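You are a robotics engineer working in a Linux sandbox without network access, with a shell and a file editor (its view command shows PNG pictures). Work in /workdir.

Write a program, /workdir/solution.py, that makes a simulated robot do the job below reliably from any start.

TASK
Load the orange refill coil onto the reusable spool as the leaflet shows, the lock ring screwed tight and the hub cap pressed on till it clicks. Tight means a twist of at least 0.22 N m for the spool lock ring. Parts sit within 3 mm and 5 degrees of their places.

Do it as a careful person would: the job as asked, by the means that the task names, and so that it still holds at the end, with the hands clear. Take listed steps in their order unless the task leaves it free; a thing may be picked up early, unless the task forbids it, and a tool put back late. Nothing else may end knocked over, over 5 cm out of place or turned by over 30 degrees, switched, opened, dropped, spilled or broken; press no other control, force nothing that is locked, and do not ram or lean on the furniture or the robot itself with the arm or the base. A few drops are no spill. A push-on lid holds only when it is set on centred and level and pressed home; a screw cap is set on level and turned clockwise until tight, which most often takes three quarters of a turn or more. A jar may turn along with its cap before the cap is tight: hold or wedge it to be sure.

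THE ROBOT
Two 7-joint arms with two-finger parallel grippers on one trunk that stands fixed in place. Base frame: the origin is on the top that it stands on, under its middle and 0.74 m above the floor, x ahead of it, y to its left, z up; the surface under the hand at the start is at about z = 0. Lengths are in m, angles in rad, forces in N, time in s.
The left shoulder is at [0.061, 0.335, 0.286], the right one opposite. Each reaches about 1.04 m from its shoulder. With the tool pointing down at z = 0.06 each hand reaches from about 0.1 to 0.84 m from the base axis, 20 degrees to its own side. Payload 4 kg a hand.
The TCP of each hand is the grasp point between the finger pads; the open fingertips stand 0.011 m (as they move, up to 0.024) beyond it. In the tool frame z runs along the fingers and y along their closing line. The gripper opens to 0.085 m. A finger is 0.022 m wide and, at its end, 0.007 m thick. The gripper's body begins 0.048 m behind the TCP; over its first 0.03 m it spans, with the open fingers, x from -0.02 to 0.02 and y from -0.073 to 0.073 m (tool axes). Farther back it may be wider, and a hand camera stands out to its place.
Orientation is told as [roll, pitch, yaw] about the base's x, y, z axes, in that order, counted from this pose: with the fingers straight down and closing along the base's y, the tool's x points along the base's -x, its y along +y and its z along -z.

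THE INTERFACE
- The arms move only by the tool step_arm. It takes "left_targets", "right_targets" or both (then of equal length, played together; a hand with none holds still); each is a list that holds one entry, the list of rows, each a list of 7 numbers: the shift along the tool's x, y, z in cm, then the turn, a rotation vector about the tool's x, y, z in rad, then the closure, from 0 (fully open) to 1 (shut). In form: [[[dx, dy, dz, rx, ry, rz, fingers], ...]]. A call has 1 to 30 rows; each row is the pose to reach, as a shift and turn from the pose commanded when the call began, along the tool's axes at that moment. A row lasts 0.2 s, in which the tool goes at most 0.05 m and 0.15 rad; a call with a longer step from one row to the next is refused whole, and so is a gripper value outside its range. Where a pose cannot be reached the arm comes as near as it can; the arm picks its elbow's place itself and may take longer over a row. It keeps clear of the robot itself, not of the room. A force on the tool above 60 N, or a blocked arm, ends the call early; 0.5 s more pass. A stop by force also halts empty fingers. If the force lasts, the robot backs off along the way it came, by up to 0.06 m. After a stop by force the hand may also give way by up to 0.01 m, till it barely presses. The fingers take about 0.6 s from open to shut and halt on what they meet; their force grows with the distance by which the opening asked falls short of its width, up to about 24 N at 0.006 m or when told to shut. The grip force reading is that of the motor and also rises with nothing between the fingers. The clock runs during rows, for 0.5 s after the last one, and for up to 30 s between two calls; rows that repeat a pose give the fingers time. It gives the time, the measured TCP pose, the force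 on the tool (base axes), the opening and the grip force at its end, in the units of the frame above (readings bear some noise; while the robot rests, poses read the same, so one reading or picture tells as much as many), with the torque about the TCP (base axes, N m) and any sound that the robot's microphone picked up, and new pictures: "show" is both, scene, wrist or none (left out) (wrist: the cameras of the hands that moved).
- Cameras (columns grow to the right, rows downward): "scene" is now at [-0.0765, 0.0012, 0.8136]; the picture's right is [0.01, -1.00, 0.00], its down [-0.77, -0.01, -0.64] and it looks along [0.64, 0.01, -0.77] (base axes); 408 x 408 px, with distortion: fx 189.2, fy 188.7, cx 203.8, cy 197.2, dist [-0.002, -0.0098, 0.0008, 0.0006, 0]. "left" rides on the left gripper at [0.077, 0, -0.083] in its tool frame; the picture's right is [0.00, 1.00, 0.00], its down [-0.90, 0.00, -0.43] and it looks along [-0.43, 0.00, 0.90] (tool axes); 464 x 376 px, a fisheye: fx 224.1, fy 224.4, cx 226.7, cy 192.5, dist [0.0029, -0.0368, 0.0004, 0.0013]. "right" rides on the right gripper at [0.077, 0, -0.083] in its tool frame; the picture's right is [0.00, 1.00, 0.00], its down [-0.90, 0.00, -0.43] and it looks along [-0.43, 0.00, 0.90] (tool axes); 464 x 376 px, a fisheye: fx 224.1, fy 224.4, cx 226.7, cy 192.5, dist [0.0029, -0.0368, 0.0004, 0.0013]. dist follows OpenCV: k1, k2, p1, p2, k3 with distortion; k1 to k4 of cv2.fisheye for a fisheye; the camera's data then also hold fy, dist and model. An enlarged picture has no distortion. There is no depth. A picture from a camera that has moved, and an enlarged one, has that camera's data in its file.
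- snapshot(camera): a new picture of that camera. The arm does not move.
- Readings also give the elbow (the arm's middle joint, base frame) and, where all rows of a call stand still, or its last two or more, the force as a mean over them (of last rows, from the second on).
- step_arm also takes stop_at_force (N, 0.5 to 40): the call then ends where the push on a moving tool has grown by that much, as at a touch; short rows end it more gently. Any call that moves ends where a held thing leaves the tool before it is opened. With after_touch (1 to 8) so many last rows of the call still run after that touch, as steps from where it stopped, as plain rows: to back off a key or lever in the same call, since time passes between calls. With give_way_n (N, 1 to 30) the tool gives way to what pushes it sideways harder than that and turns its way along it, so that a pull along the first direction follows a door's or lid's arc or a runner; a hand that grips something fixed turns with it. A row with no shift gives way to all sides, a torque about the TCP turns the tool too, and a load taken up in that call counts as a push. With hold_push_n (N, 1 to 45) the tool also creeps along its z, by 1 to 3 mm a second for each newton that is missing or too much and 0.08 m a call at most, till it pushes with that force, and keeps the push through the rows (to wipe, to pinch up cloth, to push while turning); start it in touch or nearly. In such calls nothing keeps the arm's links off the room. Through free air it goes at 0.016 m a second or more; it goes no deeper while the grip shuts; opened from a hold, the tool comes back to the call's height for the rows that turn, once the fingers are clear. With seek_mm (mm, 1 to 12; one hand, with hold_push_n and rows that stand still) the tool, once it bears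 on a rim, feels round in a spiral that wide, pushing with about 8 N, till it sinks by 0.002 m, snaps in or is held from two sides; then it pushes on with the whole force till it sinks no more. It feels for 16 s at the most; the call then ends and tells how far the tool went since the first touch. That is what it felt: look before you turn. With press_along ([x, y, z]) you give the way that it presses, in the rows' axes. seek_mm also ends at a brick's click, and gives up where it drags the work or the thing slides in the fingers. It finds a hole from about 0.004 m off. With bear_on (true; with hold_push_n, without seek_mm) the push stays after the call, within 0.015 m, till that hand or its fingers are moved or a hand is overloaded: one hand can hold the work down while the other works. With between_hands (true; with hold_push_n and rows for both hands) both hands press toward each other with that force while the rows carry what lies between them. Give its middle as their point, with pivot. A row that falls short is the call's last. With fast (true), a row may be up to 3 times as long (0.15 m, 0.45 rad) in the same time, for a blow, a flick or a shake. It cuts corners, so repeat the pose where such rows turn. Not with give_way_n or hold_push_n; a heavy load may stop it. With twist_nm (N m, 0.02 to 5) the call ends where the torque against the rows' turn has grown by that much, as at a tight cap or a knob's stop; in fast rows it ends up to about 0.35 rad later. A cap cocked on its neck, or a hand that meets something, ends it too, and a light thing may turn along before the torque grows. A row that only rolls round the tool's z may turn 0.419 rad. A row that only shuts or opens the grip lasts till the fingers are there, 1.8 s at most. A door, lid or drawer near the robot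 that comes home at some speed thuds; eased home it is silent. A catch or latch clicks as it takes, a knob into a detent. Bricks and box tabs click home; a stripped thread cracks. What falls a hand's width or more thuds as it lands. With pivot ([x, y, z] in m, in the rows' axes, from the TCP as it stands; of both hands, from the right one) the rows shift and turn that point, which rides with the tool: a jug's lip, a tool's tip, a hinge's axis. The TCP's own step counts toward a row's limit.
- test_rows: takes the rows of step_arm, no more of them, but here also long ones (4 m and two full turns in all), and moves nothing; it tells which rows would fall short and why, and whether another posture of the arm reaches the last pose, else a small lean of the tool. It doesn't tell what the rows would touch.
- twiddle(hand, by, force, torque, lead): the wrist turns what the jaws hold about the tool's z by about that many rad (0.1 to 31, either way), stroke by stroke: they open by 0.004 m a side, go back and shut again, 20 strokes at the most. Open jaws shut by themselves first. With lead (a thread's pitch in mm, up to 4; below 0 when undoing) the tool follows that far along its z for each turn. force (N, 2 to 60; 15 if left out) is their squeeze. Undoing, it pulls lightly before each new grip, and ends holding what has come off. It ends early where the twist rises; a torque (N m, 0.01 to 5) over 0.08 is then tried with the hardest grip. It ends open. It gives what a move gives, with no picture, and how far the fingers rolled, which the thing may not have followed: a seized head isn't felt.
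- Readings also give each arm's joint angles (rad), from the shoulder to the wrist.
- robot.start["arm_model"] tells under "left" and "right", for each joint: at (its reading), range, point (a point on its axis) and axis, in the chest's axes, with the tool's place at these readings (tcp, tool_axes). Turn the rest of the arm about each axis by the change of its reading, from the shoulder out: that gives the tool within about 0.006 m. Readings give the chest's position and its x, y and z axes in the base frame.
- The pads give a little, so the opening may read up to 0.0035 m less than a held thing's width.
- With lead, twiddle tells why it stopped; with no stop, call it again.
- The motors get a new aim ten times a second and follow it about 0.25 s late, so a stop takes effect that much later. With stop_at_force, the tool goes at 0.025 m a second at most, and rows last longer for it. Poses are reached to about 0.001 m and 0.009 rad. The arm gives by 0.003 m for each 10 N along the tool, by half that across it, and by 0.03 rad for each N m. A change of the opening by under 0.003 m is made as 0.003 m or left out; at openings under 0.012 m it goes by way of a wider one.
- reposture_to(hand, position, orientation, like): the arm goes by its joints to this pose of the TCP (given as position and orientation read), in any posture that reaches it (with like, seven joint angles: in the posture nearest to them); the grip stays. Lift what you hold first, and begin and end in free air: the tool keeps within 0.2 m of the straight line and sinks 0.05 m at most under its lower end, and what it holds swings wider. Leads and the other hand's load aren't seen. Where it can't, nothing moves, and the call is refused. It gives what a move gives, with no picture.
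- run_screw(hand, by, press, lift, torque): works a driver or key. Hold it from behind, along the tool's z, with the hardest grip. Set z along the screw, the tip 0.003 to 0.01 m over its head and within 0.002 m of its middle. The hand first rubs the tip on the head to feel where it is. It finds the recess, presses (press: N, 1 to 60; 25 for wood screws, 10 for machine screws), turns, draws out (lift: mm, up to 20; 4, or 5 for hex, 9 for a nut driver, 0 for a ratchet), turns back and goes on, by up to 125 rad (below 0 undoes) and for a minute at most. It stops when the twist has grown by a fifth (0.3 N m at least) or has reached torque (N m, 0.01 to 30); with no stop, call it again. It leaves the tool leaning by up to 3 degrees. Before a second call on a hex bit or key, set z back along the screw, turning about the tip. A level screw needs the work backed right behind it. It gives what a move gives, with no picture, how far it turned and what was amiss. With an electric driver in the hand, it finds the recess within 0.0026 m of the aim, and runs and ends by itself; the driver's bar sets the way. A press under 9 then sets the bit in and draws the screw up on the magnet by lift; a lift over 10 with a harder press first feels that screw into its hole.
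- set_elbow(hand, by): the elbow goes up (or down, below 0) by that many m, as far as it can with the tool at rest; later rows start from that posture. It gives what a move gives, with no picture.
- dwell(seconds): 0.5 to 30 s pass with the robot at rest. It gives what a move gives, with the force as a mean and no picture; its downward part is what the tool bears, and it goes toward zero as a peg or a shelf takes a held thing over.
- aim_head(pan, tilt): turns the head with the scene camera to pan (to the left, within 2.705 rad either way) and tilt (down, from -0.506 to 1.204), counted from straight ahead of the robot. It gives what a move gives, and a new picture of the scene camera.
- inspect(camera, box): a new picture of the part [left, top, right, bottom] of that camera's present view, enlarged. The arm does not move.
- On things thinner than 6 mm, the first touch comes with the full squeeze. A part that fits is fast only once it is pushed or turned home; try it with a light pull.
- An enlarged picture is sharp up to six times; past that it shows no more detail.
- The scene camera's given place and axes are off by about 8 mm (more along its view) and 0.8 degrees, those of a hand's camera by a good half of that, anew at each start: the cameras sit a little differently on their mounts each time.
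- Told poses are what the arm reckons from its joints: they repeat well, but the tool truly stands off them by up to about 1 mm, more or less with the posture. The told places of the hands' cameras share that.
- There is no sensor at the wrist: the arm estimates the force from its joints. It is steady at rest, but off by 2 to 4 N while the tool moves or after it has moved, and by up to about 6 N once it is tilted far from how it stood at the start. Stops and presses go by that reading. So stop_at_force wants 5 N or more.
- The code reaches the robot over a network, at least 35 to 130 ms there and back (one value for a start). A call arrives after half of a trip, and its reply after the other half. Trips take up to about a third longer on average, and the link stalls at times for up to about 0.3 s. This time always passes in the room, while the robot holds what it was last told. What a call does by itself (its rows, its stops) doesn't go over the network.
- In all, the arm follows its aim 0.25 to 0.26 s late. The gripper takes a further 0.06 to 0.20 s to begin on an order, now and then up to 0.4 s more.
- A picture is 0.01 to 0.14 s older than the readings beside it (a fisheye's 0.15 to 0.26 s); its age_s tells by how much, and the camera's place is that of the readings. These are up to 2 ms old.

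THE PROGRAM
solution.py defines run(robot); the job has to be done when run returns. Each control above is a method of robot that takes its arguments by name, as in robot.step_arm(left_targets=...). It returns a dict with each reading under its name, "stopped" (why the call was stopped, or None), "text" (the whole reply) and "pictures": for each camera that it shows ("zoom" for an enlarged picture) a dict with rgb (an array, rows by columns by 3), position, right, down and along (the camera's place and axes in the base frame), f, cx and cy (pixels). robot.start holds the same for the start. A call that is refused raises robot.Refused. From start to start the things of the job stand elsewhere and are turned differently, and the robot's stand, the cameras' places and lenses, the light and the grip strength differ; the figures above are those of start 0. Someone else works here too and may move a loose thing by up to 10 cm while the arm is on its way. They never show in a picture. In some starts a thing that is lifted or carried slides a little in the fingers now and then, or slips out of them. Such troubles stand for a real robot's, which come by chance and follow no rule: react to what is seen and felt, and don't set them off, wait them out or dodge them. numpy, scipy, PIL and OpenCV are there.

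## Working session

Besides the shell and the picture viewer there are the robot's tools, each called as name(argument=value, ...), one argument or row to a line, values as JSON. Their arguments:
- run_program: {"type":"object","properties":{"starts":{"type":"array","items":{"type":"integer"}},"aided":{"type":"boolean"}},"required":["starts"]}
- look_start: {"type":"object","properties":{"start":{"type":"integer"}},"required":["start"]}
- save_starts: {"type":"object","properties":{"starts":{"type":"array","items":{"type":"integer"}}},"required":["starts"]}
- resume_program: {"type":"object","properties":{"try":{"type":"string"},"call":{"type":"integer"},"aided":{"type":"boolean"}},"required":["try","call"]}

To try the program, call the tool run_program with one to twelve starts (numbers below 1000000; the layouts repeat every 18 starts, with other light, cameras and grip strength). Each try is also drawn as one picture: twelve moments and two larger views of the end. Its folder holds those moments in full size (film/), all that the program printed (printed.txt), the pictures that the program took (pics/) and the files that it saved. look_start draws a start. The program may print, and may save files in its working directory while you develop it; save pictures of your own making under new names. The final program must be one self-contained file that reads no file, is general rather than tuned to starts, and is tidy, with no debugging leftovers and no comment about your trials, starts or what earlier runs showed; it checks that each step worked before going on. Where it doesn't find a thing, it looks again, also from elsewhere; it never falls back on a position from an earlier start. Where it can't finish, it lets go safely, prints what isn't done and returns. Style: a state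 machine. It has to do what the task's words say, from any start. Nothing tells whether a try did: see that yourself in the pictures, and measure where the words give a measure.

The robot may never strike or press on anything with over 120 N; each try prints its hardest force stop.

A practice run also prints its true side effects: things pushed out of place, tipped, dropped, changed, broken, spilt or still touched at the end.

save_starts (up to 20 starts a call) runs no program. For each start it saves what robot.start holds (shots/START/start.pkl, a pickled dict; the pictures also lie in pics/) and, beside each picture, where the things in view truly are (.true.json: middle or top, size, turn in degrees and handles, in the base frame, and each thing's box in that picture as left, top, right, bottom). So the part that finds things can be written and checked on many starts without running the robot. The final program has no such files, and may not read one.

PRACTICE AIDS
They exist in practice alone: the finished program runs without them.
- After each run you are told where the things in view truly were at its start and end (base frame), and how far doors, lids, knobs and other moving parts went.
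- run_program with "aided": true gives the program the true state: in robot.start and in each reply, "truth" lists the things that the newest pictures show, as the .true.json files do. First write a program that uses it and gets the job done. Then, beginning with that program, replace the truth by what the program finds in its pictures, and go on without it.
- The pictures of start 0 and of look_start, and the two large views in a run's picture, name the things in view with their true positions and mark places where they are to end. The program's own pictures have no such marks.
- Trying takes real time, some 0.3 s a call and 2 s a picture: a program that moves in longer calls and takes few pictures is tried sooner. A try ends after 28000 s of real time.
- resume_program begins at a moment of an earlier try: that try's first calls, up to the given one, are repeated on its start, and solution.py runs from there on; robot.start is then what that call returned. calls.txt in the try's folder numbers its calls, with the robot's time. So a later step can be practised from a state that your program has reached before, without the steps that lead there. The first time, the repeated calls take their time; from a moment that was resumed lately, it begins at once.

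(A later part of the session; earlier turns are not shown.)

run_program(
  starts=[8,116,108,16,17,100,101,102,103,104,105,106],
  aided=true,
)

```text
start 8: the program ran to its end; ended at 595 s after 379 calls; force stops 0; side effects: none; picture: runs/015_start8/film.png
truly, at the start (base frame, m): filament refill coil middle [0.59, -0.274, 0.03], turned -45.0 degrees; spool top flange middle [0.557, 0.14, 0.024], turned -76.0 degrees; desiccant capsule middle [0.567, -0.444, 0.035], turned -135.0 degrees; spool lock ring middle [0.582, 0.291, 0.015], turned -28.0 degrees; spool hub cap middle [0.485, -0.414, 0.018], turned -53.0 degrees; reusable spool body middle [0.51, -0.07, 0.048], turned 90.0 degrees; spool refill leaflet middle [0.245, -0.07, 0.133], turned 90.0 degrees; spool refill board middle [0.51, -0.07, 0.009], turned 90.0 degrees
truly, at the end (base frame, m): filament refill coil middle [0.51, -0.076, 0.034], turned -32.0 degrees; spool top flange middle [0.51, -0.076, 0.063], turned -91.0 degrees; spool lock ring middle [0.51, -0.076, 0.076], turned 42.0 degrees; spool hub cap middle [0.51, -0.076, 0.092], turned 8.0 degrees
[47] DROP refill coil at 0.108 lands ('0.113 from spool', [0.543, -0.178, 0.032], 'tilt', 2)
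[47] refill coil: let go
[98] DROP top flange at 0.132 lands ('0.154 from spool', [0.544, 0.08, 0.021], 'tilt', 5)
[98] top flange: let go
[153] DROP lock ring at 0.058 lands ('0.091 from spool', [0.528, 0.019, 0.017], 'tilt', 4)
[153] lock ring: let go
[184] lock ring: it does not go on
[257] DROP desiccant capsule at 0.059 lands ('0.151 from spool', [0.515, -0.227, 0.024], 'tilt', 90)
[257] desiccant capsule: let go
[337] DROP hub cap at 0.092 lands ('0.101 from spool', [0.502, -0.177, 0.018], 'tilt', 0)
[337] hub cap: let go
[373] heard : snap
[379] the spool is loaded
[379] SUMMARY [] time 594.5

start 116: the program ran to its end; ended at 329 s after 265 calls; force stops 0; side effects: none; picture: runs/015_start116/film.png
truly, at the start (base frame, m): filament refill coil middle [0.59, -0.274, 0.03], turned -45.0 degrees; spool top flange middle [0.557, 0.14, 0.024], turned -76.0 degrees; desiccant capsule middle [0.567, -0.444, 0.035], turned -135.0 degrees; spool lock ring middle [0.582, 0.291, 0.015], turned -28.0 degrees; spool hub cap middle [0.485, -0.414, 0.018], turned -53.0 degrees; spool refill leaflet middle [0.245, -0.07, 0.133], turned 90.0 degrees; reusable spool body middle [0.51, -0.07, 0.048], turned 90.0 degrees; spool refill board middle [0.51, -0.07, 0.009], turned 90.0 degrees
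truly, at the end (base frame, m): filament refill coil middle [0.51, -0.071, 0.034], turned -150.0 degrees; spool top flange middle [0.526, -0.005, 0.056], turned -81.0 degrees; desiccant capsule middle [0.567, -0.444, 0.035], turned -135.0 degrees; spool lock ring middle [0.582, 0.291, 0.015], turned -28.0 degrees; spool hub cap middle [0.485, -0.414, 0.018], turned -53.0 degrees
[47] DROP refill coil at 0.032 lands ('0.020 from spool', [0.5, -0.086, 0.082], 'tilt', 40)
[47] refill coil: let go
[96] DROP top flange at 0.048 lands ('0.067 from spool', [0.526, -0.005, 0.056], 'tilt', 39)
[96] top flange: let go
[128] top flange: the arm finds no way to take it
[160] top flange: the arm finds no way to take it
[192] top flange: the arm finds no way to take it
[224] top flange: the arm finds no way to take it
[256] top flange: the arm finds no way to take it
[265] not done: top flange, lock ring, desiccant capsule, hub cap
[265] SUMMARY top flange time 328.9

start 108: the program ran to its end; ended at 341 s after 267 calls; force stops 0; side effects: none; picture: runs/015_start108/film.png
truly, at the start (base frame, m): filament refill coil middle [0.537, -0.13, 0.03], turned -84.0 degrees; spool top flange middle [0.588, 0.199, 0.022], turned -180.0 degrees; desiccant capsule middle [0.551, -0.346, 0.035], turned -87.0 degrees; spool lock ring middle [0.566, 0.312, 0.015], turned 74.0 degrees; spool hub cap middle [0.495, -0.314, 0.018], turned -2.0 degrees; reusable spool body middle [0.51, 0.03, 0.048], turned 90.0 degrees; spool refill leaflet middle [0.198, 0.054, 0.133], turned 87.0 degrees; spool refill board middle [0.51, 0.03, 0.009], turned 90.0 degrees
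truly, at the end (base frame, m): filament refill coil middle [0.51, 0.033, 0.034], turned -30.0 degrees; spool top flange middle [0.545, 0.089, 0.056], turned -131.0 degrees; desiccant capsule middle [0.551, -0.346, 0.035], turned -87.0 degrees; spool lock ring middle [0.566, 0.312, 0.015], turned 74.0 degrees; spool hub cap middle [0.495, -0.314, 0.018], turned -2.0 degrees
[47] DROP refill coil at 0.069 lands ('0.090 from spool', [0.497, -0.059, 0.033], 'tilt', 3)
[47] refill coil: let go
[97] DROP top flange at 0.034 lands ('0.066 from spool', [0.545, 0.089, 0.056], 'tilt', 40)
[97] top flange: let go
[130] top flange: the arm finds no way to take it
[162] top flange: the arm finds no way to take it
[194] top flange: the arm finds no way to take it
[226] top flange: the arm finds no way to take it
[258] top flange: the arm finds no way to take it
[267] not done: top flange, lock ring, desiccant capsule, hub cap
[267] SUMMARY top flange time 341.2

start 16: the program ran to its end; ended at 788 s after 530 calls; force stops 0; side effects: none; picture: runs/015_start16/film.png
truly, at the start (base frame, m): filament refill coil middle [0.574, -0.142, 0.03], turned -168.0 degrees; spool top flange middle [0.644, 0.242, 0.017], turned 160.0 degrees; desiccant capsule middle [0.571, -0.258, 0.035], turned -67.0 degrees; spool lock ring middle [0.553, 0.38, 0.015], turned -91.0 degrees; spool hub cap middle [0.511, -0.34, 0.018], turned -173.0 degrees; reusable spool body middle [0.51, 0.03, 0.048], turned 90.0 degrees; spool refill leaflet middle [0.245, 0.03, 0.133], turned 90.0 degrees; spool refill board middle [0.51, 0.03, 0.009], turned 90.0 degrees
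truly, at the end (base frame, m): filament refill coil middle [0.51, 0.03, 0.034], turned -152.0 degrees; spool top flange middle [0.51, 0.03, 0.063], turned 88.0 degrees; desiccant capsule middle [0.51, 0.029, 0.068], turned 131.0 degrees; spool lock ring middle [0.51, 0.03, 0.076], turned -155.0 degrees; spool hub cap middle [0.608, -0.07, 0.018], turned -154.0 degrees
[47] DROP refill coil at 0.095 lands ('0.109 from spool', [0.53, -0.076, 0.032], 'tilt', 2)
[47] refill coil: let go
[97] DROP top flange at 0.140 lands ('0.150 from spool', [0.591, 0.157, 0.02], 'tilt', 4)
[97] top flange: let go
[164] DROP lock ring at 0.072 lands ('0.081 from spool', [0.518, 0.111, 0.032], 'tilt', 40)
[164] lock ring: let go
[193] lock ring: it does not go on
[269] DROP desiccant capsule at 0.033 lands ('0.107 from spool', [0.532, -0.074, 0.024], 'tilt', 90)
[269] desiccant capsule: let go
[349] DROP hub cap at 0.065 lands ('0.139 from spool', [0.51, -0.109, 0.018], 'tilt', 180)
[349] hub cap: let go
[378] hub cap: it does not go on
[412] hub cap: it does not go on
[446] hub cap: it does not go on
[481] hub cap: it does not go on
[516] hub cap: it does not go on
[530] not done: hub cap
[530] SUMMARY hub cap time 787.9

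start 17: the program ran to its end; ended at 351 s after 261 calls; force stops 0; side effects: none; picture: runs/015_start17/film.png
truly, at the start (base frame, m): filament refill coil middle [0.539, -0.134, 0.03], turned 37.0 degrees; spool top flange middle [0.646, 0.209, 0.017], turned -160.0 degrees; desiccant capsule middle [0.487, -0.249, 0.035], turned -168.0 degrees; spool lock ring middle [0.608, 0.394, 0.015], turned 25.0 degrees; spool hub cap middle [0.534, -0.374, 0.014], turned 77.0 degrees; spool refill leaflet middle [0.245, 0.03, 0.133], turned 90.0 degrees; reusable spool body middle [0.51, 0.03, 0.048], turned 90.0 degrees; spool refill board middle [0.51, 0.03, 0.009], turned 90.0 degrees
truly, at the end (base frame, m): filament refill coil middle [0.511, 0.03, 0.034], turned 89.0 degrees; spool top flange middle [0.542, 0.081, 0.057], turned -98.0 degrees; desiccant capsule middle [0.487, -0.249, 0.035], turned -168.0 degrees; spool lock ring middle [0.608, 0.394, 0.015], turned 25.0 degrees; spool hub cap middle [0.534, -0.374, 0.014], turned 77.0 degrees
[47] DROP refill coil at 0.094 lands ('0.108 from spool', [0.522, -0.077, 0.032], 'tilt', 2)
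[47] refill coil: let go
[97] DROP top flange at 0.020 lands ('0.059 from spool', [0.542, 0.081, 0.057], 'tilt', 40)
[97] top flange: let go
[128] top flange: the arm finds no way to take it
[159] top flange: the arm finds no way to take it
[190] top flange: the arm finds no way to take it
[221] top flange: the arm finds no way to take it
[252] top flange: the arm finds no way to take it
[261] not done: top flange, lock ring, desiccant capsule, hub cap
[261] SUMMARY top flange time 351.2

start 100: the program ran to its end; ended at 515 s after 321 calls; force stops 0; side effects: none; picture: runs/015_start100/film.png
truly, at the start (base frame, m): filament refill coil middle [0.59, -0.135, 0.03], turned 27.0 degrees; spool top flange middle [0.554, 0.404, 0.016], turned -51.0 degrees; desiccant capsule middle [0.507, -0.353, 0.035], turned 157.0 degrees; spool lock ring middle [0.638, 0.164, 0.015], turned 118.0 degrees; spool hub cap middle [0.492, -0.289, 0.018], turned 75.0 degrees; reusable spool body middle [0.51, 0.03, 0.048], turned 90.0 degrees; spool refill board middle [0.51, 0.03, 0.009], turned 90.0 degrees; spool refill leaflet middle [0.2, -0.014, 0.133], turned 87.0 degrees
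truly, at the end (base frame, m): filament refill coil middle [0.51, 0.032, 0.034], turned -34.0 degrees; spool top flange middle [0.51, 0.032, 0.063], turned -89.0 degrees; desiccant capsule middle [0.51, 0.031, 0.068], turned 156.0 degrees; spool lock ring middle [0.51, 0.032, 0.076], turned 90.0 degrees; spool hub cap middle [0.51, 0.032, 0.092], turned 100.0 degrees
[47] DROP refill coil at 0.122 lands ('0.132 from spool', [0.564, -0.09, 0.03], 'tilt', 0)
[47] refill coil: let go
[100] DROP top flange at 0.133 lands ('0.161 from spool', [0.53, 0.188, 0.022], 'tilt', 5)
[100] top flange: let go
[152] DROP lock ring at 0.046 lands ('0.037 from spool', [0.53, 0.06, 0.078], 'tilt', 41)
[152] lock ring: let go
[227] DROP desiccant capsule at 0.079 lands ('0.111 from spool', [0.509, -0.079, 0.035], 'tilt', 0)
[227] desiccant capsule: let go
[279] DROP hub cap at 0.003 lands ('0.112 from spool', [0.511, -0.08, 0.018], 'tilt', 0)
[279] hub cap: let go
[315] heard : snap
[321] the spool is loaded
[321] SUMMARY [] time 514.6

start 101: the program ran to its end; ended at 482 s after 321 calls; force stops 0; side effects: none; picture: runs/015_start101/film.png
truly, at the start (base frame, m): filament refill coil middle [0.587, -0.202, 0.03], turned -91.0 degrees; spool top flange middle [0.575, 0.344, 0.02], turned -24.0 degrees; desiccant capsule middle [0.553, -0.351, 0.035], turned 138.0 degrees; spool lock ring middle [0.634, 0.243, 0.015], turned 112.0 degrees; spool hub cap middle [0.471, -0.351, 0.018], turned 100.0 degrees; reusable spool body middle [0.51, 0.03, 0.048], turned 90.0 degrees; spool refill board middle [0.51, 0.03, 0.009], turned 90.0 degrees; spool refill leaflet middle [0.197, -0.006, 0.133], turned 87.0 degrees
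truly, at the end (base frame, m): filament refill coil middle [0.511, 0.036, 0.034], turned -150.0 degrees; spool top flange middle [0.51, 0.036, 0.063], turned -88.0 degrees; desiccant capsule middle [0.553, -0.351, 0.035], turned 138.0 degrees; spool lock ring middle [0.511, 0.371, 0.015], turned 177.0 degrees; spool hub cap middle [0.471, -0.351, 0.018], turned 100.0 degrees
[47] DROP refill coil at 0.070 lands ('0.071 from spool', [0.542, -0.034, 0.058], 'tilt', 34)
[47] refill coil: let go
[96] top flange: it is no longer where it was seen
[120] DROP top flange at 0.097 lands ('0.132 from spool', [0.513, 0.168, 0.021], 'tilt', 4)
[120] top flange: let go
[172] DROP lock ring at 0.047 lands ('0.115 from spool', [0.57, 0.134, 0.015], 'tilt', 180)
[172] lock ring: let go
[195] lock ring: it has shifted in the fingers
[223] lock ring: it has shifted in the fingers
[251] lock ring: it has shifted in the fingers
[279] lock ring: it has shifted in the fingers
[307] lock ring: it has shifted in the fingers
[321] not done: lock ring, desiccant capsule, hub cap
[321] SUMMARY lock ring time 482.3

start 102: the program ran to its end; ended at 330 s after 272 calls; force stops 0; side effects: none; picture: runs/015_start102/film.png
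truly, at the start (base frame, m): filament refill coil middle [0.535, -0.197, 0.03], turned -13.0 degrees; spool top flange middle [0.576, 0.24, 0.018], turned 117.0 degrees; desiccant capsule middle [0.523, -0.374, 0.035], turned -150.0 degrees; spool lock ring middle [0.519, 0.316, 0.015], turned 90.0 degrees; spool hub cap middle [0.429, -0.35, 0.018], turned -8.0 degrees; reusable spool body middle [0.46, -0.02, 0.048], turned 90.0 degrees; spool refill board middle [0.46, -0.02, 0.009], turned 90.0 degrees; spool refill leaflet middle [0.195, -0.02, 0.133], turned 90.0 degrees
truly, at the end (base frame, m): filament refill coil middle [0.46, -0.019, 0.034], turned -30.0 degrees; spool top flange middle [0.499, 0.061, 0.046], turned 103.0 degrees; desiccant capsule middle [0.523, -0.374, 0.035], turned -150.0 degrees; spool lock ring middle [0.519, 0.316, 0.015], turned 90.0 degrees; spool hub cap middle [0.429, -0.35, 0.018], turned -8.0 degrees
[46] DROP refill coil at 0.089 lands ('0.102 from spool', [0.494, -0.117, 0.032], 'tilt', 2)
[46] refill coil: let go
[98] DROP top flange at 0.074 lands ('0.089 from spool', [0.499, 0.061, 0.046], 'tilt', 28)
[98] top flange: let go
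[131] top flange: the arm finds no way to take it
[164] top flange: the arm finds no way to take it
[197] top flange: the arm finds no way to take it
[230] top flange: the arm finds no way to take it
[263] top flange: the arm finds no way to take it
[272] not done: top flange, lock ring, desiccant capsule, hub cap
[272] SUMMARY top flange time 330.5

start 103: the program ran to its end; ended at 336 s after 266 calls; force stops 0; side effects: none; picture: runs/015_start103/film.png
truly, at the start (base frame, m): filament refill coil middle [0.577, -0.143, 0.03], turned 38.0 degrees; spool top flange middle [0.593, 0.244, 0.022], turned -107.0 degrees; desiccant capsule middle [0.57, -0.354, 0.015], turned 0.0 degrees; spool lock ring middle [0.652, 0.439, 0.014], turned -73.0 degrees; spool hub cap middle [0.469, -0.307, 0.018], turned 11.0 degrees; reusable spool body middle [0.51, 0.08, 0.048], turned 90.0 degrees; spool refill leaflet middle [0.208, 0.018, 0.133], turned 91.0 degrees; spool refill board middle [0.51, 0.08, 0.009], turned 90.0 degrees
truly, at the end (base frame, m): filament refill coil middle [0.509, 0.079, 0.034], turned 89.0 degrees; spool top flange middle [0.54, 0.132, 0.056], turned -89.0 degrees; desiccant capsule middle [0.57, -0.354, 0.015], turned 0.0 degrees; spool lock ring middle [0.652, 0.439, 0.014], turned -73.0 degrees; spool hub cap middle [0.469, -0.307, 0.018], turned 11.0 degrees
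[47] DROP refill coil at 0.059 lands ('0.058 from spool', [0.527, 0.025, 0.067], 'tilt', 54)
[47] refill coil: let go
[97] DROP top flange at 0.053 lands ('0.061 from spool', [0.54, 0.132, 0.056], 'tilt', 39)
[97] top flange: let go
[129] top flange: the arm finds no way to take it
[161] top flange: the arm finds no way to take it
[193] top flange: the arm finds no way to take it
[225] top flange: the arm finds no way to take it
[257] top flange: the arm finds no way to take it
[266] not done: top flange, lock ring, desiccant capsule, hub cap
[266] SUMMARY top flange time 335.8

start 104: the program ran to its end; ended at 458 s after 302 calls; force stops 0; side effects: none; picture: runs/015_start104/film.png
truly, at the start (base frame, m): filament refill coil middle [0.533, -0.175, 0.03], turned 110.0 degrees; spool top flange middle [0.629, 0.277, 0.018], turned 72.0 degrees; desiccant capsule middle [0.54, -0.413, 0.015], turned -5.0 degrees; spool lock ring middle [0.64, 0.42, 0.012], turned 12.0 degrees; spool hub cap middle [0.463, -0.368, 0.016], turned 173.0 degrees; reusable spool body middle [0.51, 0.03, 0.048], turned 90.0 degrees; spool refill board middle [0.51, 0.03, 0.009], turned 90.0 degrees; spool refill leaflet middle [0.201, -0.009, 0.133], turned 92.0 degrees
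truly, at the end (base frame, m): 
[47] DROP refill coil at 0.004 lands ('0.006 from spool', [0.509, 0.024, 0.066], 'tilt', 18)
[47] refill coil: let go
[98] DROP top flange at 0.112 lands ('0.132 from spool', [0.568, 0.149, 0.016], 'tilt', 0)
[98] top flange: let go
[153] DROP lock ring at 0.036 lands ('0.128 from spool', [0.556, 0.15, 0.015], 'tilt', 180)
[153] lock ring: let go
[176] lock ring: it has shifted in the fingers
[204] lock ring: it has shifted in the fingers
[232] lock ring: it has shifted in the fingers
[260] lock ring: it has shifted in the fingers
[288] lock ring: it has shifted in the fingers
[302] not done: lock ring, desiccant capsule, hub cap
[302] SUMMARY lock ring time 458.0

start 105: the program ran to its end; ended at 419 s after 333 calls; force stops 0; side effects: none; picture: runs/015_start105/film.png
truly, at the start (base frame, m): filament refill coil middle [0.632, -0.247, 0.03], turned -8.0 degrees; spool top flange middle [0.605, 0.155, 0.021], turned -160.0 degrees; desiccant capsule middle [0.584, -0.357, 0.035], turned 125.0 degrees; spool lock ring middle [0.583, 0.354, 0.015], turned 166.0 degrees; spool hub cap middle [0.506, -0.313, 0.018], turned -143.0 degrees; spool refill leaflet middle [0.2, -0.06, 0.133], turned 88.0 degrees; reusable spool body middle [0.51, -0.02, 0.048], turned 90.0 degrees; spool refill board middle [0.51, -0.02, 0.009], turned 90.0 degrees
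truly, at the end (base frame, m): filament refill coil middle [0.51, -0.016, 0.034], turned -32.0 degrees; spool top flange middle [0.553, 0.061, 0.046], turned -123.0 degrees; desiccant capsule middle [0.584, -0.357, 0.035], turned 125.0 degrees; spool lock ring middle [0.583, 0.354, 0.015], turned 166.0 degrees; spool hub cap middle [0.506, -0.313, 0.018], turned -143.0 degrees
[65] refill coil: it is not to be seen
[90] DROP refill coil at 0.087 lands ('0.086 from spool', [0.544, -0.099, 0.033], 'tilt', 3)
[90] refill coil: let go
[162] DROP top flange at 0.066 lands ('0.089 from spool', [0.553, 0.061, 0.046], 'tilt', 28)
[162] top flange: let go
[195] top flange: the arm finds no way to take it
[227] top flange: the arm finds no way to take it
[259] top flange: the arm finds no way to take it
[291] top flange: the arm finds no way to take it
[324] top flange: the arm finds no way to take it
[333] not done: top flange, lock ring, desiccant capsule, hub cap
[333] SUMMARY top flange time 418.5

start 106: the program ran to its end; ended at 497 s after 315 calls; force stops 0; side effects: none; picture: runs/015_start106/film.png
truly, at the start (base frame, m): filament refill coil middle [0.574, -0.142, 0.03], turned -168.0 degrees; spool top flange middle [0.644, 0.242, 0.017], turned 160.0 degrees; desiccant capsule middle [0.571, -0.258, 0.035], turned -67.0 degrees; spool lock ring middle [0.553, 0.38, 0.015], turned -91.0 degrees; spool hub cap middle [0.511, -0.34, 0.018], turned -173.0 degrees; spool refill leaflet middle [0.245, 0.03, 0.133], turned 90.0 degrees; reusable spool body middle [0.51, 0.03, 0.048], turned 90.0 degrees; spool refill board middle [0.51, 0.03, 0.009], turned 90.0 degrees
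truly, at the end (base frame, m): filament refill coil middle [0.51, 0.031, 0.034], turned -155.0 degrees; spool top flange middle [0.509, 0.031, 0.063], turned 88.0 degrees; desiccant capsule middle [0.51, 0.03, 0.068], turned -68.0 degrees; spool lock ring middle [0.51, 0.031, 0.076], turned -146.0 degrees; spool hub cap middle [0.51, 0.031, 0.092], turned -172.0 degrees
[47] DROP refill coil at 0.094 lands ('0.103 from spool', [0.537, -0.07, 0.032], 'tilt', 2)
[47] refill coil: let go
[99] DROP top flange at 0.120 lands ('0.133 from spool', [0.579, 0.143, 0.016], 'tilt', 0)
[99] top flange: let go
[153] DROP lock ring at 0.084 lands ('0.102 from spool', [0.521, 0.131, 0.015], 'tilt', 0)
[153] lock ring: let go
[219] DROP desiccant capsule at 0.076 lands ('0.092 from spool', [0.528, -0.059, 0.035], 'tilt', 0)
[219] desiccant capsule: let go
[273] DROP hub cap at 0.078 lands ('0.095 from spool', [0.505, -0.065, 0.018], 'tilt', 0)
[273] hub cap: let go
[309] heard : snap
[315] the spool is loaded
[315] SUMMARY [] time 497.2
```

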